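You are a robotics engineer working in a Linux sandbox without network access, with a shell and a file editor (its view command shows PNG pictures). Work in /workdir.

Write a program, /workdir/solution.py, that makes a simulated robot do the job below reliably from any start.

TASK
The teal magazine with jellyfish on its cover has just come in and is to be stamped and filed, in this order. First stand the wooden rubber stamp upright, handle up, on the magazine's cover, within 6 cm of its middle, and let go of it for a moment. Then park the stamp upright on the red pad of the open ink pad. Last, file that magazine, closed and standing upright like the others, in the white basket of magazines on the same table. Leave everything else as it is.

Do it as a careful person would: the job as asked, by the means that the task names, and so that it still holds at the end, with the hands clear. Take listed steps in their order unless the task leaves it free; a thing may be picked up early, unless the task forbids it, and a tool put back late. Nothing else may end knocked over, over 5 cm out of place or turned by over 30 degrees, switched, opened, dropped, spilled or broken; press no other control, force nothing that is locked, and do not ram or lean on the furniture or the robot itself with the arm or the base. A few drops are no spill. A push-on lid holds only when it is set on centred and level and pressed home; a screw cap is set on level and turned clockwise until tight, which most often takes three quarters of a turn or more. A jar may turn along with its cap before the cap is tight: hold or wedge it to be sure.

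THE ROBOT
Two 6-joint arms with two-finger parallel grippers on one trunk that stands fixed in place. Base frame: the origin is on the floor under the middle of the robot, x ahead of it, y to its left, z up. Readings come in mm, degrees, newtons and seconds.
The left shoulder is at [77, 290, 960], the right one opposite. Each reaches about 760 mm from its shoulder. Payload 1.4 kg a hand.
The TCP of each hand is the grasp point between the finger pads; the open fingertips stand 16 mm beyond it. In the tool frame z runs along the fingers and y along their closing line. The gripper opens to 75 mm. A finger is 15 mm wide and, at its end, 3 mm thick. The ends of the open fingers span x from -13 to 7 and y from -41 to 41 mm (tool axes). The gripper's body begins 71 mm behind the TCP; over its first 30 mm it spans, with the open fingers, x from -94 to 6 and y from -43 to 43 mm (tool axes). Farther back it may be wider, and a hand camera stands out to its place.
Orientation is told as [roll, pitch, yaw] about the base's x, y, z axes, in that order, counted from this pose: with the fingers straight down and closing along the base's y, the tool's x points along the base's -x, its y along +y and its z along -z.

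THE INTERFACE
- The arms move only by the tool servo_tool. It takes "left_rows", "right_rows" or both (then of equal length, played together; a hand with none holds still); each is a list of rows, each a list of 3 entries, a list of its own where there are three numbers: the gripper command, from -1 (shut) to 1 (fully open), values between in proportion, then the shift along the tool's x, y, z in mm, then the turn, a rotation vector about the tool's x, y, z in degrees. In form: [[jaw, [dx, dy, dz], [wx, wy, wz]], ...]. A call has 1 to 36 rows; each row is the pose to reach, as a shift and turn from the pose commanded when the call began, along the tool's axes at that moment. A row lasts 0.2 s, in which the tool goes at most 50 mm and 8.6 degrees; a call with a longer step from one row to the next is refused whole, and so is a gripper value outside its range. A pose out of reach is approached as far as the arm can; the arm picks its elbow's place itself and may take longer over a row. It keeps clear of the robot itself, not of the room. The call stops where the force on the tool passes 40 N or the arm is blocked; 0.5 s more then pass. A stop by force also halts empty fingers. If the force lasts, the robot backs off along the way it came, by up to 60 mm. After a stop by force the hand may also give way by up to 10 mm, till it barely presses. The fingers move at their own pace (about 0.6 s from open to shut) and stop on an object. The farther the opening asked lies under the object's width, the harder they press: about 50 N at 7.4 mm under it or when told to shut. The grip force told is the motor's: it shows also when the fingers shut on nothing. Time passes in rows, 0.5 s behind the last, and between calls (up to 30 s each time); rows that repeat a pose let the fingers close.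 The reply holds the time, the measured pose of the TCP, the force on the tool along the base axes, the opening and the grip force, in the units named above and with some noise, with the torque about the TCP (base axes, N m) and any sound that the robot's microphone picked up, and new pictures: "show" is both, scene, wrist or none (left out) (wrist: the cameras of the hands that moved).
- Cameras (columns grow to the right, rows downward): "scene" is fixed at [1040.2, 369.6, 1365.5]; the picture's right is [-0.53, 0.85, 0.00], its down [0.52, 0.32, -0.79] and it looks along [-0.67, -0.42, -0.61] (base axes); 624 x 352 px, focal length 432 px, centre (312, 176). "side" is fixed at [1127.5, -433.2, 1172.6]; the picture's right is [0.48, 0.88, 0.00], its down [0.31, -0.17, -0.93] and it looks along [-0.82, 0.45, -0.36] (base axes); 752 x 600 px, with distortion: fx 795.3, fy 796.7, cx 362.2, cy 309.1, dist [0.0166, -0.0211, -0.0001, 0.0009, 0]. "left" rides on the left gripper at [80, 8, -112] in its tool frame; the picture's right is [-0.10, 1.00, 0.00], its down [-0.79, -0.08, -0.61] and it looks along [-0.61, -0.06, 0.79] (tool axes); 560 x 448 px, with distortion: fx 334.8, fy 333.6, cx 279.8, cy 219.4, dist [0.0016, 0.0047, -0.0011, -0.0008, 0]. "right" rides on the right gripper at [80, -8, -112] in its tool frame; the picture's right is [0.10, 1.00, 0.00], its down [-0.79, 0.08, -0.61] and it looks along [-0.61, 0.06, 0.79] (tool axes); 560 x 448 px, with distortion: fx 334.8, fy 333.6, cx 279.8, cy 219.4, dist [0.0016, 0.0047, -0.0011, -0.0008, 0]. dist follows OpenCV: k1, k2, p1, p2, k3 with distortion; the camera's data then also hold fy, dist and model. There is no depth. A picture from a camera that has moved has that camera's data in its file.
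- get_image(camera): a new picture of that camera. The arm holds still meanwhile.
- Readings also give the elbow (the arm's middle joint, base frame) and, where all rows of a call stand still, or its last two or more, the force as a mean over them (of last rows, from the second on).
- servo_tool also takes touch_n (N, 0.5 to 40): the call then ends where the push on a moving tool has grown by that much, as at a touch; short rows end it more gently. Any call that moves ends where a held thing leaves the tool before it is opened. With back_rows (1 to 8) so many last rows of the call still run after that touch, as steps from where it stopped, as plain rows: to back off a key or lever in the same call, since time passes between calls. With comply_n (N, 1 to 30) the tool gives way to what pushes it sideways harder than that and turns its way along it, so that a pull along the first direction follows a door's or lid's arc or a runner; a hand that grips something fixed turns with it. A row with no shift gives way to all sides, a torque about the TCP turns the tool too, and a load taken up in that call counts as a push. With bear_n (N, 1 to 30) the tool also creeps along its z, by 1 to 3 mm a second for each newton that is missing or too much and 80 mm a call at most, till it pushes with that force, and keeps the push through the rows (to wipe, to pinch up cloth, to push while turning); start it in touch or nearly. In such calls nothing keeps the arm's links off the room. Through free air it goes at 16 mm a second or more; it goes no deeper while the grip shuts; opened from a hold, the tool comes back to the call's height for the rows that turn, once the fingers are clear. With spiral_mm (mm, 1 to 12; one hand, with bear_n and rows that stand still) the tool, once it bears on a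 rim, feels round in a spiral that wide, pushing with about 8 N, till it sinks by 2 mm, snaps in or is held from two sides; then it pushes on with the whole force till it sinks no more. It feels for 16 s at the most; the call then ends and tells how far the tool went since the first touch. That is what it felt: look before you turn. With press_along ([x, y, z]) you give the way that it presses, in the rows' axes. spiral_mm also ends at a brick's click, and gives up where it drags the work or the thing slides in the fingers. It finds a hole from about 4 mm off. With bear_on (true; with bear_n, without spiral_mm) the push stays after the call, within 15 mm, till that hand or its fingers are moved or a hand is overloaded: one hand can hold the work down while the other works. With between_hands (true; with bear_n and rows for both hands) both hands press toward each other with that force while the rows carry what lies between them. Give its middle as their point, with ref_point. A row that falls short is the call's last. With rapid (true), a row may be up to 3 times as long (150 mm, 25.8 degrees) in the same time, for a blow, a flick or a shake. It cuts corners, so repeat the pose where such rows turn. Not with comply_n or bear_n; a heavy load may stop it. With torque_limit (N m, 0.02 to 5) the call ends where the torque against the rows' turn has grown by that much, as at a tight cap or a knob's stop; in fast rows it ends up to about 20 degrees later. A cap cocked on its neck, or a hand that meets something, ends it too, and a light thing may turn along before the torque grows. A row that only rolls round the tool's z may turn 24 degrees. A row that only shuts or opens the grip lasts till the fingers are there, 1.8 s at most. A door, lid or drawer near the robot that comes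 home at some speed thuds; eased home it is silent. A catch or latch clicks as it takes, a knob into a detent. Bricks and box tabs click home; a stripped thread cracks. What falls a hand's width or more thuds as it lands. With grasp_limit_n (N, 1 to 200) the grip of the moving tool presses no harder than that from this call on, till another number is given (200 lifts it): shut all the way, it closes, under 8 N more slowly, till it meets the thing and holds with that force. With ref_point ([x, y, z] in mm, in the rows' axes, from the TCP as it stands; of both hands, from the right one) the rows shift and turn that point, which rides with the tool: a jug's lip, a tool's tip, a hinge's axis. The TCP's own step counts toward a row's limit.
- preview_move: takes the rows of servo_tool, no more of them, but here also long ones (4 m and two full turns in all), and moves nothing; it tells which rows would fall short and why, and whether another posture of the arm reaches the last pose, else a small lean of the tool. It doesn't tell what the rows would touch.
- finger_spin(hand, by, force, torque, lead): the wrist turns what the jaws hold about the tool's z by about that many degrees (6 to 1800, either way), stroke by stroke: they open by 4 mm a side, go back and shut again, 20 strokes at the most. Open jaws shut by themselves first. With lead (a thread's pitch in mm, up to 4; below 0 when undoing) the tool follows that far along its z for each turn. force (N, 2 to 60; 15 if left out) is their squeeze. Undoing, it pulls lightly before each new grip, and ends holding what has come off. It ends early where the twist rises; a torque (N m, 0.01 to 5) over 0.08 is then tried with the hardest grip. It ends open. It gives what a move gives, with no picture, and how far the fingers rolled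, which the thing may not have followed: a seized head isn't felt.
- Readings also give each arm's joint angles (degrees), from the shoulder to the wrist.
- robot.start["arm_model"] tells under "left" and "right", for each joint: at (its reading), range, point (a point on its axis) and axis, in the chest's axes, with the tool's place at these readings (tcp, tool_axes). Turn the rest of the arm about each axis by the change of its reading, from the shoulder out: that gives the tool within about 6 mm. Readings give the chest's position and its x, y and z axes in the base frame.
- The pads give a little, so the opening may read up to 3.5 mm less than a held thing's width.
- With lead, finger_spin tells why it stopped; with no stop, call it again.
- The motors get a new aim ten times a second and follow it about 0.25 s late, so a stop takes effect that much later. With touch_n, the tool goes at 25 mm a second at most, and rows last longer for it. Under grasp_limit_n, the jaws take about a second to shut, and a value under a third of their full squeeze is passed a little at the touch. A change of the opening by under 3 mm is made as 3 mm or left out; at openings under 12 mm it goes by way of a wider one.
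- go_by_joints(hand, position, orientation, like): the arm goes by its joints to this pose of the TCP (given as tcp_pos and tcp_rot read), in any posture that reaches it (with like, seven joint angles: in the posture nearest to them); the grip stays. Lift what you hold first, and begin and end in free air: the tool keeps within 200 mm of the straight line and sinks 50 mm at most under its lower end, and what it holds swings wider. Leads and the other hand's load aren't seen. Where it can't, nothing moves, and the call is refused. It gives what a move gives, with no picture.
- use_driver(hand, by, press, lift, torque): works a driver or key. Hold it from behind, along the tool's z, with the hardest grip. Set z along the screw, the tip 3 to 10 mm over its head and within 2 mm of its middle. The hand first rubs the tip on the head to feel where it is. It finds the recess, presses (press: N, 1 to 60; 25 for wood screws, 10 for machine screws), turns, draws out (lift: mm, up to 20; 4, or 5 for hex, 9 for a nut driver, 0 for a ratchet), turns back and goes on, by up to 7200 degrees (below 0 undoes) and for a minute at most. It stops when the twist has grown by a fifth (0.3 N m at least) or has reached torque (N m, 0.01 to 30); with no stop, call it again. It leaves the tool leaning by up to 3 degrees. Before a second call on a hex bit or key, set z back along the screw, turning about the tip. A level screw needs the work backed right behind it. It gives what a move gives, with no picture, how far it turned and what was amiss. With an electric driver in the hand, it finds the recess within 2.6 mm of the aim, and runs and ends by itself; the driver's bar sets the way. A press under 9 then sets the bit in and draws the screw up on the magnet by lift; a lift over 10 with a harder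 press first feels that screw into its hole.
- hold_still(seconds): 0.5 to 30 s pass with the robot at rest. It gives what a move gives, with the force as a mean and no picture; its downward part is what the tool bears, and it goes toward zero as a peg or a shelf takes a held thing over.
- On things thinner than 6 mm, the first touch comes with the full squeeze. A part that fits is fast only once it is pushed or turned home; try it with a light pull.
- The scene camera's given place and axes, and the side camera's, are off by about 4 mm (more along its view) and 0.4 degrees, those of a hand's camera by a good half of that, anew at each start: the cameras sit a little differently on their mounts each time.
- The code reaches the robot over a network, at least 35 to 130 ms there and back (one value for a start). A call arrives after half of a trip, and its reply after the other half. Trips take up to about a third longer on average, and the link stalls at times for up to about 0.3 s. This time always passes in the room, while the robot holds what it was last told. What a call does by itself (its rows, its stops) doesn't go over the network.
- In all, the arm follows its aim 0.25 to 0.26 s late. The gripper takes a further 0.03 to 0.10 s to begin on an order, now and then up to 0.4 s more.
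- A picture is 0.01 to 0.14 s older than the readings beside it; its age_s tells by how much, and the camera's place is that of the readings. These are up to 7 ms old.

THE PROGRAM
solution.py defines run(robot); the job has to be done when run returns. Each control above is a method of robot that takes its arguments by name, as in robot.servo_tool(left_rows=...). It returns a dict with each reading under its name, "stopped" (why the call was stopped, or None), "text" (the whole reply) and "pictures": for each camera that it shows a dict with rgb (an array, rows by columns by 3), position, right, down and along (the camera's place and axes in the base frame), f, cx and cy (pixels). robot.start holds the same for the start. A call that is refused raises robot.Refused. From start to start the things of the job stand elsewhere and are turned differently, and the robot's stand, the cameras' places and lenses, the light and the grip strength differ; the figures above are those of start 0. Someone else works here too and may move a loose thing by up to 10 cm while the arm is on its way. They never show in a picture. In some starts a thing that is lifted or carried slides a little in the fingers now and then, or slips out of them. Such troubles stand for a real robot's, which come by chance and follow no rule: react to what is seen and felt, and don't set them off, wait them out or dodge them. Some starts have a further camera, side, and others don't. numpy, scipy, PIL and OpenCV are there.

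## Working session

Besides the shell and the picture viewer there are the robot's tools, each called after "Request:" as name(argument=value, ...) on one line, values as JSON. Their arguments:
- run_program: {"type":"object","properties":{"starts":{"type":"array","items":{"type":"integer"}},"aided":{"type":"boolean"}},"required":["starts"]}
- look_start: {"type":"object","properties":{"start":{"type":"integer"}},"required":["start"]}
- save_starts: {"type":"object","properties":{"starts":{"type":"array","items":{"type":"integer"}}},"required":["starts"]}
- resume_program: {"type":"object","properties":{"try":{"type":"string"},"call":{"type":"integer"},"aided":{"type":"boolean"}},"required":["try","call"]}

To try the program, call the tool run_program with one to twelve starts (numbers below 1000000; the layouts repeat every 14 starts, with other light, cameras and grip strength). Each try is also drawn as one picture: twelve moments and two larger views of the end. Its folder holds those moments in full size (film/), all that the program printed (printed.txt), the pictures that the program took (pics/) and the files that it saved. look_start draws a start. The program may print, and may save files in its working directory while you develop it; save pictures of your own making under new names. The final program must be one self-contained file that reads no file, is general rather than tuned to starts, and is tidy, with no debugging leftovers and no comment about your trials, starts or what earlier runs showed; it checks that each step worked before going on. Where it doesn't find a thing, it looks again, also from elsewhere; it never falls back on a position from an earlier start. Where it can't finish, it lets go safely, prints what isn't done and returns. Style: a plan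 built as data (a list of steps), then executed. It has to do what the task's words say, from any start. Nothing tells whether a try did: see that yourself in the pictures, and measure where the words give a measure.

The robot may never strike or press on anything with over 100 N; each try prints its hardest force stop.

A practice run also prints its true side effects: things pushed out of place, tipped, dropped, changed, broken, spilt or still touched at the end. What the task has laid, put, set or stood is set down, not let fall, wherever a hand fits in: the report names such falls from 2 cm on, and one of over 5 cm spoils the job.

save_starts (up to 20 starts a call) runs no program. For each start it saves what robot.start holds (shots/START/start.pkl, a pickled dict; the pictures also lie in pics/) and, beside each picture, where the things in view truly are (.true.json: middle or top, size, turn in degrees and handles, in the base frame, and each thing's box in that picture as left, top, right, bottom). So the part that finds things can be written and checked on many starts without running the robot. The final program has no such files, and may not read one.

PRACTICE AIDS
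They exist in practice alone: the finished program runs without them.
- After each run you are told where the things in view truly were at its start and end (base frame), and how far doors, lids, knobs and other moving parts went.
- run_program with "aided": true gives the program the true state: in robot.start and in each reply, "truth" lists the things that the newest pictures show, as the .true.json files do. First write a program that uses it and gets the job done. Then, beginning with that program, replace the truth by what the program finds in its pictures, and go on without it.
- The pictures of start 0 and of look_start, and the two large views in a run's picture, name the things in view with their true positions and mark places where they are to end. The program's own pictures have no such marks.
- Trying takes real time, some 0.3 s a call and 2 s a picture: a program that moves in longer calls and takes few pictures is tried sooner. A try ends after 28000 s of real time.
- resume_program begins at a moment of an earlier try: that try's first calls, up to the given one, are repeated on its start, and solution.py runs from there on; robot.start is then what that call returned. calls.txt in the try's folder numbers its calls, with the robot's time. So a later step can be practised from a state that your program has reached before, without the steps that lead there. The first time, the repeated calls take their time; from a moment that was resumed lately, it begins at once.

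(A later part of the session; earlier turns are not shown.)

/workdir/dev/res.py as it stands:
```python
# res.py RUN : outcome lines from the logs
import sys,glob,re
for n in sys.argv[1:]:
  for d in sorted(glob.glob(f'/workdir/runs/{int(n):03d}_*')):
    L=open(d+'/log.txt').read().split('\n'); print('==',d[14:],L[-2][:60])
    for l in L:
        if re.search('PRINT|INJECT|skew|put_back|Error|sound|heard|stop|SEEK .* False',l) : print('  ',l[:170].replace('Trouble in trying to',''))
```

Request:
run_program(starts=[101,102,103,104,108,110,112,113])

```text
start 101: the program ran to its end; ended at 498 s after 139 calls; force stops 0; side effects: stamp tipped; stamp was dropped, not set down; rubber stamp was let fall 10 cm into its place; picture: runs/012_start101/film.png
truly, at the start (base frame, mm): rubber stamp middle [331.0, 27.0, 759.0], turned -77.0 degrees; magazine middle [560.0, -60.0, 819.0], turned 0.0 degrees; ink pad top [392.0, -294.0, 734.0], turned -162.0 degrees; plastic basket middle [510.0, -60.0, 769.0], turned 0.0 degrees; front half of issue fourteen middle [560.0, -60.0, 822.0], turned to -0.0 degrees (shut 0.0, open 178.0); front half of issue thirteen middle [482.0, 251.0, 857.0], turned to -0.0 degrees (shut 0.0, open 178.0); magazine middle [482.0, 254.0, 856.0], turned 0.0 degrees; front half of issue twelve middle [487.0, 263.0, 858.0], turned to -0.0 degrees (shut 0.0, open 178.0); front half of issue eleven middle [479.0, 274.0, 859.0], turned to -0.0 degrees (shut 0.0, open 178.0); ink pad middle [403.0, -328.0, 728.0], turned -162.0 degrees; magazine middle [487.0, 265.0, 857.0], turned 0.0 degrees; magazine middle [479.0, 276.0, 858.0], turned 0.0 degrees; front half of issue ten middle [483.0, 285.0, 860.0], turned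 to -0.0 degrees (shut 0.0, open 178.0); magazine middle [483.0, 287.0, 859.0], turned 0.0 degrees; front half of issue eight middle [477.0, 295.0, 862.0], turned to -0.0 degrees (shut 0.0, open 178.0); front half of issue nine middle [482.0, 289.0, 855.0], turned to -0.0 degrees (shut 0.0, open 178.0)
truly, at the end (base frame, mm): rubber stamp middle [506.0, -187.0, 736.0], turned -168.0 degrees; magazine middle [560.0, -60.0, 819.0], turned 0.0 degrees; ink pad top [392.0, -294.0, 734.0], turned -162.0 degrees; magazine middle [476.0, 308.0, 864.0], turned 0.0 degrees; front half of issue six middle [476.0, 305.0, 865.0], turned to -0.0 degrees (shut 0.0, open 178.0); magazine middle [481.0, 332.0, 858.0], turned 0.0 degrees; front half of issue one middle [481.0, 330.0, 858.0], turned to -0.0 degrees (shut 0.0, open 178.0); magazine middle [480.0, 317.0, 860.0], turned 0.0 degrees; front half of issue four middle [480.0, 315.0, 861.0], turned to -0.0 degrees (shut 0.0, open 178.0); magazine middle [491.0, 328.0, 863.0], turned 0.0 degrees; front half of issue two middle [491.0, 325.0, 864.0], turned to -0.0 degrees (shut 0.0, open 178.0); magazine middle [477.0, 298.0, 862.0], turned 0.0 degrees; front half of issue eight middle [477.0, 295.0, 862.0], turned to -0.0 degrees (shut 0.0, open 178.0); magazine middle [481.0, 322.0, 856.0], turned 0.0 degrees; front half of issue three middle [481.0, 319.0, 856.0], turned to -0.0 degrees (shut 0.0, open 178.0); magazine middle [479.0, 311.0, 853.0], turned 0.0 degrees
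truly, parts that move: front half of issue fourteen turns from 0 (shut) to 178 (open) degrees: -0 at the start, -0 to -0 on the way, -0 at the end; front half of issue thirteen turns from 0 (shut) to 178 (open) degrees: -0 at the start, -0 to -0 on the way, -0 at the end; front half of issue twelve turns from 0 (shut) to 178 (open) degrees: -0 at the start, -0 to -0 on the way, -0 at the end; front half of issue eleven turns from 0 (shut) to 178 (open) degrees: -0 at the start, -0 to -0 on the way, -0 at the end; front half of issue ten turns from 0 (shut) to 178 (open) degrees: -0 at the start, -0 to -0 on the way, -0 at the end; front half of issue eight turns from 0 (shut) to 178 (open) degrees: -0 at the start, -0 to -0 on the way, -0 at the end; front half of issue nine turns from 0 (shut) to 178 (open) degrees: -0 at the start, -0 to -0 on the way, -0 at the end; front half of issue six turns from 0 (shut) to 178 (open) degrees: -0 at the start, -0 to -0 on the way, -0 at the end
Trouble in trying to stand the stamp on the magazine's cover: the right arm was stopped: stopped in row 14 (right hand): the held thing left the tool; the commanded pose is now the measured one.
Trouble in trying to stand the stamp on the magazine's cover: the stamp is nowhere to be seen.
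Trouble in trying to stand the stamp on the magazine's cover: the stamp is nowhere to be seen.
Trouble in trying to stand the stamp on the magazine's cover: the stamp is nowhere to be seen.
Trouble in trying to stand the stamp on the magazine's cover: the stamp is nowhere to be seen.
Trouble in trying to stand the stamp on the magazine's cover: the stamp is nowhere to be seen.
Not done: stand the stamp on the magazine's cover; park the stamp on the ink pad; file the magazine in the white basket; see that the stamp is still parked.

start 102: the program ran to its end; ended at 270 s after 111 calls; force stops 0; side effects: none; picture: runs/012_start102/film.png
truly, at the start (base frame, mm): rubber stamp middle [380.0, 82.0, 759.0], turned 40.0 degrees; magazine middle [560.0, -60.0, 819.0], turned 0.0 degrees; ink pad top [430.0, -393.0, 734.0], turned -67.0 degrees; front half of issue thirteen middle [482.0, 251.0, 857.0], turned to -0.0 degrees (shut 0.0, open 178.0); magazine middle [482.0, 254.0, 856.0], turned 0.0 degrees; front half of issue twelve middle [487.0, 263.0, 858.0], turned to -0.0 degrees (shut 0.0, open 178.0); front half of issue eleven middle [479.0, 274.0, 859.0], turned to -0.0 degrees (shut 0.0, open 178.0); magazine middle [487.0, 265.0, 857.0], turned 0.0 degrees; magazine middle [479.0, 276.0, 858.0], turned 0.0 degrees; front half of issue ten middle [483.0, 285.0, 860.0], turned to -0.0 degrees (shut 0.0, open 178.0); magazine middle [483.0, 287.0, 859.0], turned 0.0 degrees; front half of issue eight middle [477.0, 295.0, 862.0], turned to -0.0 degrees (shut 0.0, open 178.0); magazine middle [477.0, 298.0, 862.0], turned 0.0 degrees; front half of issue nine middle [482.0, 289.0, 855.0], turned to -0.0 degrees (shut 0.0, open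 178.0); magazine middle [482.0, 292.0, 855.0], turned 0.0 degrees; front half of issue six middle [476.0, 305.0, 865.0], turned to -0.0 degrees (shut 0.0, open 178.0)
truly, at the end (base frame, mm): rubber stamp middle [431.0, -395.0, 773.0], turned -67.0 degrees; magazine middle [480.0, 246.0, 855.0], turned 0.0 degrees; ink pad top [430.0, -393.0, 734.0], turned -67.0 degrees; magazine middle [476.0, 308.0, 864.0], turned 0.0 degrees; front half of issue six middle [476.0, 306.0, 865.0], turned to -0.0 degrees (shut 0.0, open 178.0); magazine middle [480.0, 318.0, 860.0], turned 0.0 degrees; front half of issue four middle [480.0, 315.0, 861.0], turned to -0.0 degrees (shut 0.0, open 178.0); magazine middle [491.0, 328.0, 863.0], turned 0.0 degrees; front half of issue two middle [491.0, 326.0, 864.0], turned to -0.0 degrees (shut 0.0, open 178.0); magazine middle [481.0, 322.0, 856.0], turned 0.0 degrees; magazine middle [477.0, 298.0, 862.0], turned 0.0 degrees; front half of issue three middle [481.0, 319.0, 856.0], turned to -0.0 degrees (shut 0.0, open 178.0); front half of issue eight middle [477.0, 295.0, 862.0], turned to -0.0 degrees (shut 0.0, open 178.0); magazine middle [479.0, 312.0, 853.0], turned 0.0 degrees; front half of issue five middle [479.0, 309.0, 854.0], turned to -0.0 degrees (shut 0.0, open 178.0); magazine middle [481.0, 302.0, 857.0], turned 0.0 degrees
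truly, parts that move: front half of issue thirteen turns from 0 (shut) to 178 (open) degrees: -0 at the start, -0 to -0 on the way, -0 at the end; front half of issue twelve turns from 0 (shut) to 178 (open) degrees: -0 at the start, -0 to -0 on the way, -0 at the end; front half of issue eleven turns from 0 (shut) to 178 (open) degrees: -0 at the start, -0 to -0 on the way, -0 at the end; front half of issue ten turns from 0 (shut) to 178 (open) degrees: -0 at the start, -0 to -0 on the way, -0 at the end; front half of issue eight turns from 0 (shut) to 178 (open) degrees: -0 at the start, -0 to -0 on the way, -0 at the end; front half of issue nine turns from 0 (shut) to 178 (open) degrees: -0 at the start, -0 to -0 on the way, -0 at the end; front half of issue six turns from 0 (shut) to 178 (open) degrees: -0 at the start, -0 to -0 on the way, -0 at the end; front half of issue one turns from 0 (shut) to 178 (open) degrees: -0 at the start, -0 to -0 on the way, -0 at the end

start 103: the program ran to its end; ended at 297 s after 121 calls; force stops 0; side effects: none; picture: runs/012_start103/film.png
truly, at the start (base frame, mm): rubber stamp middle [495.0, 137.0, 759.0], turned -162.0 degrees; magazine middle [610.0, -10.0, 819.0], turned 0.0 degrees; ink pad top [537.0, -176.0, 734.0], turned 99.0 degrees; front half of issue thirteen middle [531.0, 301.0, 857.0], turned to -0.0 degrees (shut 0.0, open 178.0); magazine middle [531.0, 304.0, 856.0], turned 0.0 degrees; front half of issue eleven middle [529.0, 324.0, 859.0], turned to -0.0 degrees (shut 0.0, open 178.0); front half of issue twelve middle [537.0, 313.0, 858.0], turned to -0.0 degrees (shut 0.0, open 178.0); magazine middle [529.0, 326.0, 858.0], turned 0.0 degrees; magazine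 middle [537.0, 315.0, 857.0], turned 0.0 degrees; front half of issue ten middle [533.0, 335.0, 860.0], turned to -0.0 degrees (shut 0.0, open 178.0); front half of issue eight middle [527.0, 345.0, 862.0], turned to -0.0 degrees (shut 0.0, open 178.0); magazine middle [533.0, 337.0, 859.0], turned 0.0 degrees; magazine middle [527.0, 348.0, 862.0], turned 0.0 degrees; front half of issue nine middle [532.0, 339.0, 855.0], turned to -0.0 degrees (shut 0.0, open 178.0); front half of issue six middle [526.0, 356.0, 865.0], turned to -0.0 degrees (shut 0.0, open 178.0); magazine middle [532.0, 342.0, 855.0], turned 0.0 degrees
truly, at the end (base frame, mm): rubber stamp middle [539.0, -176.0, 773.0], turned -81.0 degrees; magazine middle [531.0, 294.0, 855.0], turned 0.0 degrees; ink pad top [537.0, -176.0, 734.0], turned 99.0 degrees; front half of issue six middle [526.0, 356.0, 865.0], turned to -0.0 degrees (shut 0.0, open 178.0); magazine middle [526.0, 358.0, 864.0], turned 0.0 degrees; magazine middle [527.0, 348.0, 862.0], turned 0.0 degrees; front half of issue eight middle [527.0, 345.0, 862.0], turned to -0.0 degrees (shut 0.0, open 178.0); front half of issue four middle [530.0, 365.0, 861.0], turned to -0.0 degrees (shut 0.0, open 178.0); magazine middle [530.0, 368.0, 860.0], turned 0.0 degrees; front half of issue one middle [530.0, 380.0, 858.0], turned to -0.0 degrees (shut 0.0, open 178.0); magazine middle [530.0, 382.0, 858.0], turned 0.0 degrees; front half of issue three middle [531.0, 370.0, 856.0], turned to -0.0 degrees (shut 0.0, open 178.0); magazine middle [531.0, 372.0, 856.0], turned 0.0 degrees; front half of issue seven middle [531.0, 350.0, 857.0], turned to -0.0 degrees (shut 0.0, open 178.0); front half of issue five middle [529.0, 359.0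, 854.0], turned to -0.0 degrees (shut 0.0, open 178.0); magazine middle [529.0, 362.0, 853.0], turned 0.0 degrees
truly, parts that move: front half of issue thirteen turns from 0 (shut) to 178 (open) degrees: -0 at the start, -0 to -0 on the way, -0 at the end; front half of issue eleven turns from 0 (shut) to 178 (open) degrees: -0 at the start, -0 to -0 on the way, -0 at the end; front half of issue twelve turns from 0 (shut) to 178 (open) degrees: -0 at the start, -0 to -0 on the way, -0 at the end; front half of issue ten turns from 0 (shut) to 178 (open) degrees: -0 at the start, -0 to -0 on the way, -0 at the end; front half of issue eight turns from 0 (shut) to 178 (open) degrees: -0 at the start, -0 to -0 on the way, -0 at the end; front half of issue nine turns from 0 (shut) to 178 (open) degrees: -0 at the start, -0 to -0 on the way, -0 at the end; front half of issue six turns from 0 (shut) to 178 (open) degrees: -0 at the start, -0 to -0 on the way, -0 at the end; front half of issue four turns from 0 (shut) to 178 (open) degrees: -0 at the start, -0 to -0 on the way, -0 at the end

start 104: the program ran to its end; ended at 277 s after 115 calls; force stops 0; side effects: none; picture: runs/012_start104/film.png
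truly, at the start (base frame, mm): rubber stamp middle [335.0, -40.0, 759.0], turned -83.0 degrees; magazine middle [560.0, -110.0, 819.0], turned 0.0 degrees; ink pad top [394.0, -468.0, 734.0], turned -54.0 degrees; front half of issue thirteen middle [482.0, 201.0, 857.0], turned to -0.0 degrees (shut 0.0, open 178.0); magazine middle [482.0, 204.0, 856.0], turned 0.0 degrees; front half of issue twelve middle [487.0, 213.0, 858.0], turned to -0.0 degrees (shut 0.0, open 178.0); front half of issue eleven middle [479.0, 224.0, 859.0], turned to -0.0 degrees (shut 0.0, open 178.0); magazine middle [487.0, 215.0, 857.0], turned 0.0 degrees; magazine middle [479.0, 226.0, 858.0], turned 0.0 degrees; front half of issue ten middle [483.0, 235.0, 860.0], turned to -0.0 degrees (shut 0.0, open 178.0); front half of issue eight middle [477.0, 245.0, 862.0], turned to -0.0 degrees (shut 0.0, open 178.0); magazine middle [483.0, 237.0, 859.0], turned 0.0 degrees; magazine middle [477.0, 248.0, 862.0], turned 0.0 degrees; front half of issue nine middle [482.0, 239.0, 855.0], turned to -0.0 degrees (shut 0.0, open 178.0); magazine middle [482.0, 242.0, 855.0], turned 0.0 degrees; front half of issue six middle [476.0, 255.0, 865.0], turned to -0.0 degrees (shut 0.0, open 178.0)
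truly, at the end (base frame, mm): rubber stamp middle [399.0, -471.0, 773.0], turned -53.0 degrees; magazine middle [481.0, 195.0, 855.0], turned 0.0 degrees; ink pad top [394.0, -468.0, 734.0], turned -54.0 degrees; magazine middle [476.0, 258.0, 864.0], turned 0.0 degrees; front half of issue six middle [476.0, 256.0, 865.0], turned to -0.0 degrees (shut 0.0, open 178.0); magazine middle [491.0, 278.0, 863.0], turned 0.0 degrees; magazine middle [480.0, 268.0, 860.0], turned 0.0 degrees; front half of issue two middle [491.0, 276.0, 864.0], turned to -0.0 degrees (shut 0.0, open 178.0); front half of issue four middle [480.0, 265.0, 861.0], turned to -0.0 degrees (shut 0.0, open 178.0); magazine middle [481.0, 272.0, 856.0], turned 0.0 degrees; front half of issue three middle [481.0, 269.0, 856.0], turned to -0.0 degrees (shut 0.0, open 178.0); magazine middle [477.0, 248.0, 862.0], turned 0.0 degrees; front half of issue eight middle [477.0, 245.0, 862.0], turned to -0.0 degrees (shut 0.0, open 178.0); magazine middle [479.0, 262.0, 853.0], turned 0.0 degrees; front half of issue five middle [479.0, 259.0, 854.0], turned to -0.0 degrees (shut 0.0, open 178.0); magazine middle [481.0, 252.0, 857.0], turned 0.0 degrees
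truly, parts that move: front half of issue thirteen turns from 0 (shut) to 178 (open) degrees: -0 at the start, -0 to -0 on the way, -0 at the end; front half of issue twelve turns from 0 (shut) to 178 (open) degrees: -0 at the start, -0 to -0 on the way, -0 at the end; front half of issue eleven turns from 0 (shut) to 178 (open) degrees: -0 at the start, -0 to -0 on the way, -0 at the end; front half of issue ten turns from 0 (shut) to 178 (open) degrees: -0 at the start, -0 to -0 on the way, -0 at the end; front half of issue eight turns from 0 (shut) to 178 (open) degrees: -0 at the start, -0 to -0 on the way, -0 at the end; front half of issue nine turns from 0 (shut) to 178 (open) degrees: -0 at the start, -0 to -0 on the way, -0 at the end; front half of issue six turns from 0 (shut) to 178 (open) degrees: -0 at the start, -0 to -0 on the way, -0 at the end; front half of issue one turns from 0 (shut) to 178 (open) degrees: -0 at the start, -0 to -0 on the way, -0 at the end

start 108: the program ran to its end; ended at 272 s after 112 calls; force stops 0; side effects: none; picture: runs/012_start108/film.png
truly, at the start (base frame, mm): rubber stamp middle [445.0, 70.0, 759.0], turned 154.0 degrees; magazine middle [560.0, -110.0, 819.0], turned 0.0 degrees; ink pad top [436.0, -299.0, 734.0], turned -88.0 degrees; white plastic basket top [480.0, 200.0, 723.0], turned 0.0 degrees; ink pad middle [472.0, -297.0, 728.0], turned -88.0 degrees; magazine middle [481.0, 282.0, 858.0], turned 0.0 degrees; front half of issue one middle [481.0, 280.0, 858.0], turned to -0.0 degrees (shut 0.0, open 178.0); front half of issue fourteen middle [560.0, -110.0, 822.0], turned to -0.0 degrees (shut 0.0, open 178.0); magazine middle [481.0, 272.0, 856.0], turned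 0.0 degrees; magazine middle [480.0, 267.0, 860.0], turned 0.0 degrees; magazine middle [491.0, 278.0, 863.0], turned 0.0 degrees; front half of issue three middle [481.0, 269.0, 856.0], turned to -0.0 degrees (shut 0.0, open 178.0); front half of issue four middle [480.0, 265.0, 861.0], turned to -0.0 degrees (shut 0.0, open 178.0); magazine middle [476.0, 258.0, 864.0], turned 0.0 degrees; front half of issue two middle [491.0, 275.0, 864.0], turned to -0.0 degrees (shut 0.0, open 178.0); front half of issue six middle [476.0, 255.0, 865.0], turned to -0.0 degrees (shut 0.0, open 178.0)
truly, at the end (base frame, mm): rubber stamp middle [443.0, -300.0, 773.0], turned 92.0 degrees; magazine middle [480.0, 194.0, 855.0], turned 0.0 degrees; ink pad top [436.0, -299.0, 734.0], turned -88.0 degrees; magazine middle [481.0, 282.0, 858.0], turned 0.0 degrees; front half of issue one middle [481.0, 280.0, 858.0], turned to -0.0 degrees (shut 0.0, open 178.0); magazine middle [476.0, 258.0, 864.0], turned 0.0 degrees; front half of issue six middle [476.0, 256.0, 865.0], turned to -0.0 degrees (shut 0.0, open 178.0); magazine middle [491.0, 278.0, 863.0], turned 0.0 degrees; magazine middle [480.0, 268.0, 860.0], turned 0.0 degrees; front half of issue two middle [491.0, 276.0, 864.0], turned to -0.0 degrees (shut 0.0, open 178.0); front half of issue four middle [480.0, 265.0, 861.0], turned to -0.0 degrees (shut 0.0, open 178.0); magazine middle [481.0, 272.0, 856.0], turned 0.0 degrees; front half of issue three middle [481.0, 269.0, 856.0], turned to -0.0 degrees (shut 0.0, open 178.0); magazine middle [477.0, 248.0, 862.0], turned 0.0 degrees; front half of issue eight middle [477.0, 245.0, 862.0], turned to -0.0 degrees (shut 0.0, open 178.0); magazine middle [479.0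, 262.0, 853.0], turned 0.0 degrees
truly, parts that move: front half of issue one turns from 0 (shut) to 178 (open) degrees: -0 at the start, -0 to -0 on the way, -0 at the end; front half of issue fourteen turns from 0 (shut) to 178 (open) degrees: -0 at the start, -0 to -0 on the way, -0 at the end; front half of issue three turns from 0 (shut) to 178 (open) degrees: -0 at the start, -0 to -0 on the way, -0 at the end; front half of issue four turns from 0 (shut) to 178 (open) degrees: -0 at the start, -0 to -0 on the way, -0 at the end; front half of issue two turns from 0 (shut) to 178 (open) degrees: -0 at the start, -0 to -0 on the way, -0 at the end; front half of issue six turns from 0 (shut) to 178 (open) degrees: -0 at the start, -0 to -0 on the way, -0 at the end; parcel scale tare button slides from 0 (shut) to 2 (open) mm: -0 at the start, -0 to -0 on the way, -0 at the end; front half of issue thirteen turns from 0 (shut) to 178 (open) degrees: -0 at the start, -0 to -0 on the way, -0 at the end

start 110: the program ran to its end; ended at 262 s after 114 calls; force stops 0; side effects: none; picture: runs/012_start110/film.png
truly, at the start (base frame, mm): rubber stamp middle [393.0, -12.0, 759.0], turned 96.0 degrees; magazine middle [610.0, -10.0, 819.0], turned 0.0 degrees; ink pad top [488.0, -231.0, 734.0], turned -131.0 degrees; front half of issue thirteen middle [532.0, 301.0, 857.0], turned to -0.0 degrees (shut 0.0, open 178.0); magazine middle [532.0, 304.0, 856.0], turned 0.0 degrees; front half of issue eleven middle [529.0, 324.0, 859.0], turned to -0.0 degrees (shut 0.0, open 178.0); front half of issue twelve middle [537.0, 313.0, 858.0], turned to -0.0 degrees (shut 0.0, open 178.0); magazine middle [529.0, 326.0, 858.0],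 turned 0.0 degrees; magazine middle [537.0, 315.0, 857.0], turned 0.0 degrees; front half of issue ten middle [533.0, 335.0, 860.0], turned to -0.0 degrees (shut 0.0, open 178.0); front half of issue eight middle [527.0, 345.0, 862.0], turned to -0.0 degrees (shut 0.0, open 178.0); magazine middle [533.0, 337.0, 859.0], turned 0.0 degrees; magazine middle [527.0, 348.0, 862.0], turned 0.0 degrees; front half of issue nine middle [532.0, 339.0, 855.0], turned to -0.0 degrees (shut 0.0, open 178.0); magazine middle [532.0, 342.0, 855.0], turned 0.0 degrees; front half of issue six middle [526.0, 355.0, 865.0], turned to -0.0 degrees (shut 0.0, open 178.0)
truly, at the end (base frame, mm): rubber stamp middle [492.0, -232.0, 773.0], turned 49.0 degrees; magazine middle [530.0, 296.0, 855.0], turned 0.0 degrees; ink pad top [488.0, -231.0, 734.0], turned -131.0 degrees; magazine middle [526.0, 358.0, 864.0], turned 0.0 degrees; front half of issue six middle [526.0, 356.0, 865.0], turned to -0.0 degrees (shut 0.0, open 178.0); magazine middle [527.0, 348.0, 862.0], turned 0.0 degrees; front half of issue eight middle [527.0, 345.0, 862.0], turned to -0.0 degrees (shut 0.0, open 178.0); front half of issue one middle [531.0, 380.0, 858.0], turned to -0.0 degrees (shut 0.0, open 178.0); magazine middle [531.0, 382.0, 858.0], turned 0.0 degrees; magazine middle [531.0, 372.0, 856.0], turned 0.0 degrees; front half of issue two middle [541.0, 376.0, 864.0], turned to -0.0 degrees (shut 0.0, open 178.0); magazine middle [529.0, 326.0, 858.0], turned 0.0 degrees; magazine middle [533.0, 337.0, 859.0], turned 0.0 degrees; front half of issue eleven middle [529.0, 324.0, 859.0], turned to -0.0 degrees (shut 0.0, open 178.0); front half of issue ten middle [533.0, 335.0, 860.0], turned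 to -0.0 degrees (shut 0.0, open 178.0); magazine middle [532.0, 342.0, 855.0], turned 0.0 degrees
truly, parts that move: front half of issue thirteen turns from 0 (shut) to 178 (open) degrees: -0 at the start, -0 to -0 on the way, -0 at the end; front half of issue eleven turns from 0 (shut) to 178 (open) degrees: -0 at the start, -0 to -0 on the way, -0 at the end; front half of issue twelve turns from 0 (shut) to 178 (open) degrees: -0 at the start, -0 to -0 on the way, -0 at the end; front half of issue ten turns from 0 (shut) to 178 (open) degrees: -0 at the start, -0 to -0 on the way, -0 at the end; front half of issue eight turns from 0 (shut) to 178 (open) degrees: -0 at the start, -0 to -0 on the way, -0 at the end; front half of issue nine turns from 0 (shut) to 178 (open) degrees: -0 at the start, -0 to -0 on the way, -0 at the end; front half of issue six turns from 0 (shut) to 178 (open) degrees: -0 at the start, -0 to -0 on the way, -0 at the end; front half of issue four turns from 0 (shut) to 178 (open) degrees: -0 at the start, -0 to -0 on the way, -0 at the end

start 112: the program ran to its end; ended at 276 s after 118 calls; force stops 0; side effects: none; picture: runs/012_start112/film.png
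truly, at the start (base frame, mm): rubber stamp middle [401.0, 120.0, 759.0], turned 18.0 degrees; magazine middle [610.0, -60.0, 819.0], turned 0.0 degrees; ink pad top [470.0, -311.0, 734.0], turned 22.0 degrees; white plastic basket top [530.0, 250.0, 723.0], turned 0.0 degrees; front half of issue thirteen middle [532.0, 251.0, 857.0], turned to -0.0 degrees (shut 0.0, open 178.0); magazine middle [532.0, 254.0, 856.0], turned 0.0 degrees; front half of issue eleven middle [529.0, 274.0, 859.0], turned to -0.0 degrees (shut 0.0, open 178.0); magazine middle [529.0, 276.0, 858.0], turned 0.0 degrees; front half of issue twelve middle [537.0, 263.0, 858.0], turned to -0.0 degrees (shut 0.0, open 178.0); magazine middle [537.0, 265.0, 857.0], turned 0.0 degrees; front half of issue eight middle [527.0, 295.0, 862.0], turned to -0.0 degrees (shut 0.0, open 178.0); front half of issue ten middle [533.0, 285.0, 860.0], turned to -0.0 degrees (shut 0.0, open 178.0); magazine middle [527.0, 298.0, 862.0], turned 0.0 degrees; magazine middle [533.0, 287.0, 859.0], turned 0.0 degrees; front half of issue six middle [526.0, 305.0, 865.0], turned to -0.0 degrees (shut 0.0, open 178.0); front half of issue nine middle [532.0, 289.0, 855.0], turned to -0.0 degrees (shut 0.0, open 178.0)
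truly, at the end (base frame, mm): rubber stamp middle [471.0, -312.0, 773.0], turned 23.0 degrees; magazine middle [529.0, 245.0, 855.0], turned 0.0 degrees; ink pad top [470.0, -311.0, 734.0], turned 22.0 degrees; white plastic basket top [530.0, 250.0, 723.0], turned 0.0 degrees; magazine middle [526.0, 308.0, 864.0], turned 0.0 degrees; front half of issue six middle [526.0, 306.0, 865.0], turned to -0.0 degrees (shut 0.0, open 178.0); magazine middle [530.0, 318.0, 860.0], turned 0.0 degrees; front half of issue four middle [530.0, 315.0, 861.0], turned to -0.0 degrees (shut 0.0, open 178.0); magazine middle [527.0, 298.0, 862.0], turned 0.0 degrees; front half of issue eight middle [527.0, 295.0, 862.0], turned to -0.0 degrees (shut 0.0, open 178.0); magazine middle [531.0, 322.0, 856.0], turned 0.0 degrees; magazine middle [541.0, 328.0, 863.0], turned 0.0 degrees; front half of issue three middle [531.0, 319.0, 856.0], turned to -0.0 degrees (shut 0.0, open 178.0); front half of issue two middle [541.0, 325.0, 864.0], turned to -0.0 degrees (shut 0.0, open 178.0); magazine middle [529.0, 312.0, 853.0], turned 0.0 degrees; front half of issue five middle [529.0, 309.0, 854.0], turned to -0.0 degrees (shut 0.0, open 178.0)
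truly, parts that move: front half of issue thirteen turns from 0 (shut) to 178 (open) degrees: -0 at the start, -0 to -0 on the way, -0 at the end; front half of issue eleven turns from 0 (shut) to 178 (open) degrees: -0 at the start, -0 to -0 on the way, -0 at the end; front half of issue twelve turns from 0 (shut) to 178 (open) degrees: -0 at the start, -0 to -0 on the way, -0 at the end; front half of issue eight turns from 0 (shut) to 178 (open) degrees: -0 at the start, -0 to -0 on the way, -0 at the end; front half of issue ten turns from 0 (shut) to 178 (open) degrees: -0 at the start, -0 to -0 on the way, -0 at the end; front half of issue six turns from 0 (shut) to 178 (open) degrees: -0 at the start, -0 to -0 on the way, -0 at the end; front half of issue nine turns from 0 (shut) to 178 (open) degrees: -0 at the start, -0 to -0 on the way, -0 at the end; front half of issue one turns from 0 (shut) to 178 (open) degrees: -0 at the start, -0 to -0 on the way, -0 at the end

start 113: the program ran to its end; ended at 309 s after 121 calls; force stops 0; side effects: none; picture: runs/012_start113/film.png
truly, at the start (base frame, mm): rubber stamp middle [342.0, -95.0, 759.0], turned 89.0 degrees; magazine middle [560.0, -60.0, 819.0], turned 0.0 degrees; ink pad top [368.0, -401.0, 734.0], turned -89.0 degrees; white plastic basket top [480.0, 250.0, 723.0], turned 0.0 degrees; front half of issue fourteen middle [560.0, -60.0, 822.0], turned to -0.0 degrees (shut 0.0, open 178.0); plastic basket middle [510.0, -60.0, 769.0], turned 0.0 degrees; front half of issue thirteen middle [482.0, 251.0, 857.0], turned to -0.0 degrees (shut 0.0, open 178.0); magazine middle [482.0, 254.0, 856.0], turned 0.0 degrees; ink pad middle [404.0, -400.0, 728.0],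 turned -89.0 degrees; front half of issue twelve middle [487.0, 263.0, 858.0], turned to -0.0 degrees (shut 0.0, open 178.0); magazine middle [487.0, 265.0, 857.0], turned 0.0 degrees; front half of issue eleven middle [479.0, 274.0, 859.0], turned to -0.0 degrees (shut 0.0, open 178.0); magazine middle [479.0, 276.0, 858.0], turned 0.0 degrees; front half of issue ten middle [483.0, 285.0, 860.0], turned to -0.0 degrees (shut 0.0, open 178.0); magazine middle [483.0, 287.0, 859.0], turned 0.0 degrees; front half of issue eight middle [477.0, 295.0, 862.0], turned to -0.0 degrees (shut 0.0, open 178.0)
truly, at the end (base frame, mm): rubber stamp middle [367.0, -400.0, 773.0], turned -91.0 degrees; magazine middle [480.0, 246.0, 855.0], turned 0.0 degrees; ink pad top [368.0, -401.0, 734.0], turned -89.0 degrees; magazine middle [476.0, 308.0, 864.0], turned 0.0 degrees; front half of issue six middle [476.0, 306.0, 865.0], turned to -0.0 degrees (shut 0.0, open 178.0); magazine middle [481.0, 332.0, 858.0], turned 0.0 degrees; front half of issue one middle [481.0, 330.0, 858.0], turned to -0.0 degrees (shut 0.0, open 178.0); magazine middle [491.0, 328.0, 863.0], turned 0.0 degrees; front half of issue two middle [491.0, 325.0, 864.0], turned to -0.0 degrees (shut 0.0, open 178.0); magazine middle [477.0, 298.0, 862.0], turned 0.0 degrees; front half of issue eight middle [477.0, 295.0, 862.0], turned to -0.0 degrees (shut 0.0, open 178.0); magazine middle [483.0, 287.0, 859.0], turned 0.0 degrees; front half of issue ten middle [483.0, 285.0, 860.0], turned to -0.0 degrees (shut 0.0, open 178.0); magazine middle [482.0, 292.0, 855.0], turned 0.0 degrees; front half of issue nine middle [482.0, 289.0, 855.0], turned to -0.0 degrees (shut 0.0, open 178.0); magazine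 middle [479.0, 276.0, 858.0], turned 0.0 degrees
truly, parts that move: front half of issue fourteen turns from 0 (shut) to 178 (open) degrees: -0 at the start, -0 to -0 on the way, -0 at the end; front half of issue thirteen turns from 0 (shut) to 178 (open) degrees: -0 at the start, -0 to -0 on the way, -0 at the end; front half of issue twelve turns from 0 (shut) to 178 (open) degrees: -0 at the start, -0 to -0 on the way, -0 at the end; front half of issue eleven turns from 0 (shut) to 178 (open) degrees: -0 at the start, -0 to -0 on the way, -0 at the end; front half of issue ten turns from 0 (shut) to 178 (open) degrees: -0 at the start, -0 to -0 on the way, -0 at the end; front half of issue eight turns from 0 (shut) to 178 (open) degrees: -0 at the start, -0 to -0 on the way, -0 at the end; front half of issue six turns from 0 (shut) to 178 (open) degrees: -0 at the start, -0 to -0 on the way, -0 at the end; front half of issue one turns from 0 (shut) to 178 (open) degrees: -0 at the start, -0 to -0 on the way, -0 at the end
```

```bash
cd /workdir/dev; python3 res.py 12 | cut -c1-140 | uniq -c | head -60; head -75 ../runs/012_start101/log.txt | sed 's/, /,/g' | cut -c1-170
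```

```text
      1 == 012_start101 [139 498.3] END
      1    [ 56 155.7]   #1 r 30 rows [392.6, -271.8, 895.9] w 0.0 g 43.7 F [0.8, 0.3, 0.3] stopped in row 14 (right hand): the held thing left the 
      1    [ 56 155.7] PRINT  stand the stamp on the magazine's cover: the right arm was stopped: stopped in row 14 (right hand): the held thing lef
      2    [ 61 164.5]   SEEK right stamp  False False False 3s
      2    [ 63 173.7]   SEEK right stamp  False False False 3s
      1    [ 64 173.7]   SEEK scene stamp anywhere False False False 3s
      1    [ 66 187.3]   SEEK right stamp anywhere False False False 3s
      1    [ 68 196.1]   SEEK right stamp anywhere False False False 3s
      1    [ 71 209.5]   SEEK left stamp anywhere False False False 2s
      1    [ 74 224.4]   SEEK right stamp anywhere False False False 3s
      1    [ 74 224.4] PRINT  stand the stamp on the magazine's cover: the stamp is nowhere to be seen.
      2    [ 76 231.1]   SEEK right stamp  False False False 3s
      2    [ 78 240.8]   SEEK right stamp  False False False 3s
      1    [ 79 240.8]   SEEK scene stamp anywhere False False False 3s
      1    [ 81 255.1]   SEEK right stamp anywhere False False False 3s
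      1    [ 83 264.1]   SEEK right stamp anywhere False False False 3s
      1    [ 86 277.6]   SEEK left stamp anywhere False False False 2s
      1    [ 89 291.3]   SEEK right stamp anywhere False False False 3s
      1    [ 89 291.3] PRINT  stand the stamp on the magazine's cover: the stamp is nowhere to be seen.
      1    [ 91 297.5]   SEEK right stamp  False False False 2s
      1    [ 91 297.5]   SEEK right stamp  False False False 3s
      2    [ 93 306.1]   SEEK right stamp  False False False 3s
      1    [ 94 306.1]   SEEK scene stamp anywhere False False False 2s
      1    [ 96 319.3]   SEEK right stamp anywhere False False False 2s
      1    [ 98 327.7]   SEEK right stamp anywhere False False False 3s
      1    [101 338.1]   SEEK left stamp anywhere False False False 3s
      1    [104 350.6]   SEEK right stamp anywhere False False False 3s
      1    [104 350.6] PRINT  stand the stamp on the magazine's cover: the stamp is nowhere to be seen.
      2    [106 357.1]   SEEK right stamp  False False False 3s
      2    [108 366.4]   SEEK right stamp  False False False 3s
      1    [109 366.4]   SEEK scene stamp anywhere False False False 3s
      2    [113 386.7]   SEEK right stamp  False False False 1s
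      1    [115 396.6]   SEEK right stamp anywhere False False False 3s
      1    [118 408.5]   SEEK left stamp anywhere False False False 2s
      1    [121 423.9]   SEEK right stamp anywhere False False False 3s
      1    [121 423.9] PRINT  stand the stamp on the magazine's cover: the stamp is nowhere to be seen.
      1    [123 431.6]   SEEK right stamp  False False False 0s
      1    [123 431.6]   SEEK right stamp  False False False 1s
      2    [125 436.1]   SEEK right stamp  False False False 0s
      1    [126 436.1]   SEEK scene basket  False False False 1s
      1    [126 436.1]   SEEK scene stamp anywhere False False False 2s
      2    [130 451.3]   SEEK right stamp  False False False 1s
      1    [132 461.2]   SEEK right stamp anywhere False False False 3s
      1    [135 473.8]   SEEK left stamp anywhere False False False 2s
      1    [138 488.9]   SEEK right stamp anywhere False False False 3s
      1    [138 488.9] PRINT  stand the stamp on the magazine's cover: the stamp is nowhere to be seen.
      1    [139 498.3] PRINT Not done: stand the stamp on the magazine's cover; park the stamp on the ink pad; file the magazine in the white basket
      1 == 012_start102 [111 269.9] END
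      1 == 012_start103 [121 297.1] END
      1    [  0   0.0]   SEEK scene stamp anywhere False False False 3s
      1    [ 63 156.6]   SEEK scene basket  False False False 1s
      1    [ 66 162.3]   SEEK scene basket  False False False 1s
      1    [ 72 175.1]   SEEK scene basket  False False False 1s
      1 == 012_start104 [115 277.4] END
      1 == 012_start108 [112 272.3] END
      1 == 012_start110 [114 262.5] END
      1 == 012_start112 [118 276.1] END
      1 == 012_start113 [121 308.7] END
[  0   0.0] inject []
[  0   0.0] survey
[  0   0.0]   SEEK scene magazine anywhere True [558.7,-60.2,820.8] 0 1s
[  0   0.0]   SEEK scene basket anywhere True [477.6,252.4,720.2] 0 1s
[  0   0.0]   SEEK scene tray anywhere True [508.4,-62.3,720.1] 0 1s
[  0   0.0]   SEEK scene pad anywhere True [390.4,-293.3,720.2] 0 1s
[  0   0.0]   SEEK scene stamp anywhere True [328.6,28.2,720.2] 0 1s
[  0   0.0] OBS0 scene mag+189/0.79 bas+52/0.85 tra+35/0.86 pad+65/1.00 sta+53/0.96
[  0   0.0] OBS1 right mag+68/0.90 bas+16/1.00 tra+44/0.77 pad+65/1.00 sta+84/0.82
[  0   0.0] OBS2 left mag+74/0.62 bas+15/1.00 tra+46/0.67 pad+50/1.00 sta+80/0.82
[  0   0.0] locate pad
[  0   0.0]   route left room 21 0s
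[  1  10.1]   #1 l 16 rows [313.4,396.5,1084.3] w 75.0 g 0.0 F [1.9,0.0,1.5] 
[  1  10.1]   route right room 58 0s
[  2  13.1]   #2 r 10 rows [355.0,-260.0,845.4] w 75.0 g 0.0 F [0.2,0.8,1.9] 
[  3  13.1] OBS3 right mag-10/0.80 tra+13/0.77 pad+65/0.98
[  3  13.1] locate stamp
[  3  13.1]   route right room 51 2s
[  4  19.7]   #3 r 16 rows [313.2,-23.1,870.0] w 75.0 g 0.1 F [-3.5,-2.7,-0.4] 
[  5  19.7]   SEEK right stamp  True [331.5,29.7,719.3] 0 1s
[  5  19.7] OBS4 right mag+45/0.78 bas+23/0.61 tra+38/0.74 sta+94/0.70
[  5  19.7] take_stamp magazine
[  5  19.7] choose_knob_grip magazine
[  5  19.7]    choose_-> right ([0.0,0.0,61.0],[-3.2,-2.7,-9.1],[6.4,-7.7,0.0]) 10s
[  6  32.8]   #1 r 4 rows [314.2,-21.3,870.4] w 46.1 g 0.0 F [-1.2,-1.4,1.0] 
[  6  32.8]   route right room 22 2s
[  7  40.5]   #2 r 28 rows [316.4,20.0,868.6] w 46.1 g 0.1 F [-4.8,-3.2,-0.1] 
[  8  40.5] OBS5 right bas-11/0.45 tra-7/0.57 sta+56/0.93
[  8  40.5]   route right room 23 0s
[  9  44.0]   #3 r 10 rows [347.0,3.9,825.9] w 46.1 g 0.1 F [-1.6,-0.6,0.6] 
[ 10  44.0] OBS6 right bas-10/0.30 tra+16/0.94 sta+25/1.00
[ 11  46.7]   #4 r 7 rows [341.3,8.2,810.6] w 46.1 g 0.1 F [0.0,-0.3,1.5] 
[ 12  48.1]   #5 r 4 rows [338.2,6.7,803.5] w 46.1 g 0.1 F [2.2,0.9,-0.2] 
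[ 13  49.9]   #6 r 6 rows [338.5,10.7,804.4] w 46.1 g 0.1 F [-1.8,-1.3,-1.1] 
[ 13  49.9]   settled [-1.0,2.0,-1.8,0.1,0.1,0.1]
[ 14  49.9] OBS7 right tra+14/0.50 sta+15/1.00
[ 15  53.0]   #7 r 9 rows [333.3,15.3,789.2] w 46.1 g 0.0 F [0.5,-0.5,0.9] 
[ 16  54.4]   #8 r 4 rows [330.8,14.8,784.3] w 46.1 g 0.0 F [-1.5,-3.2,1.7] 
[ 16  54.4]   settled [-0.7,-0.7,-0.5,0.0,0.2,0.1]
[ 17  54.4] OBS8 right tra+12/0.25
[ 17  54.4]   settled [-0.3,-0.7,-1.5,0.0,0.3,0.1]
[ 18  57.7]   #9 r 7 rows [330.4,16.6,782.9] w 30.2 g 27.3 F [0.5,-0.2,1.7] 
[ 19  59.7]   #10 r 7 rows [327.1,12.7,791.2] w 30.2 g 27.4 F [1.6,1.2,-2.1] 
[ 20  61.7]   #11 r 7 rows [333.9,7.6,809.7] w 30.2 g 27.7 F [0.4,0.1,-2.5] 
[ 21  61.7] OBS9 right bas-1/0.00 tra+14/0.50 sta+22/0.73
[ 22  61.7] OBS10 scene mag+189/0.80 bas+52/0.85 tra+31/0.87 pad+65/1.00 sta+27/0.89
[ 22  61.7] set_stamp magazine
[ 22  61.7]   route right room 23 1s
[ 23  71.0]   #1 r 26 rows [283.5,-11.4,852.0] w 30.2 g 28.1 F [1.3,3.4,-1.0] 
[ 24  76.8]   #2 r 26 rows [307.9,-116.2,870.6] w 30.2 g 27.2 F [2.3,1.1,0.4] 
[ 25  82.6]   #3 r 26 rows [323.8,-162.0,838.8] w 30.2 g 27.1 F [0.0,0.8,-0.6] 
[ 26  82.6] OBS11 right mag+39/0.87 tra+28/0.79 pad+31/0.97 sta+86/0.87
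[ 27  82.6] OBS12 scene mag+189/0.77 bas+52/0.85 tra+35/0.86 pad+65/1.00 sta+24/0.79
[ 27  82.6]   route right room 35 0s
[ 28  88.8]   #4 r 17 rows [338.8,-206.1,815.0] w 30.2 g 28.0 F [-2.5,-1.3,0.1] 
[ 29  88.8] OBS13 right mag-3/0.33 tra-10/0.50 pad+28/1.00 sta+85/0.93
[ 30  88.8] OBS14 scene mag+189/0.77 bas+52/0.85 tra+35/0.86 pad+65/1.00 sta+50/0.92
[ 31  93.0]   #5 r 8 rows [345.0,-208.3,791.8] w 30.2 g 28.1 F [0.6,0.3,0.7] 
[ 32  94.5]   #6 r 4 rows [342.1,-209.2,789.7] w 30.2 g 27.9 F [-0.8,-0.3,1.5] 
[ 32  94.5]   settled [-0.6,-0.6,-0.5,0.2,0.2,0.3]
[ 33  94.5] OBS15 right tra-10/0.20 pad+21/1.00 sta+88/0.86
[ 34  94.5] OBS16 scene mag+189/0.77 bas+52/0.85 tra+35/0.89 pad+65/1.00 sta+47/0.89
[ 35  98.9]   #7 r 6 rows [344.3,-209.3,780.3] w 30.2 g 27.7 F [-2.3,0.1,4.5] 
[ 36 101.3]   #8 r 8 rows [343.6,-209.4,774.8] w 54.2 g 0.1 F [-0.5,0.8,1.7] 
[ 37 104.9]   #9 r 15 rows [341.4,-192.6,820.6] w 54.2 g 0.1 F [0.1,-0.4,-1.8] 
[ 38 106.7]   #10 r 4 rows [341.3,-192.3,821.0] w 75.0 g 0.1 F [1.1,-0.4,-0.7] 
[ 38 106.7] take_stamp magazine
[ 38 106.7] locate stamp
[ 38 106.7]   route right room 29 0s
[ 39 109.3]   #1 r 8 rows [321.1,-188.7,885.2] w 75.0 g 0.0 F [3.0,1.2,-0.7] 
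[ 40 109.3]   SEEK right stamp  True [341.9,-201.4,719.1] 0 1s
[ 40 109.3] OBS17 right mag+47/0.96 tra+18/0.67 pad+65/1.00 sta+83/0.88
[ 40 109.3] choose_knob_grip magazine
[ 40 109.3]    choose_-> right ([0.0,0.0,61.0],[5.7,0.0,-8.2],[0.0,10.0,0.0]) 10s
[ 41 122.6]   #2 r 4 rows [320.1,-189.2,885.1] w 46.1 g 0.1 F [2.5,2.2,0.8] 
```

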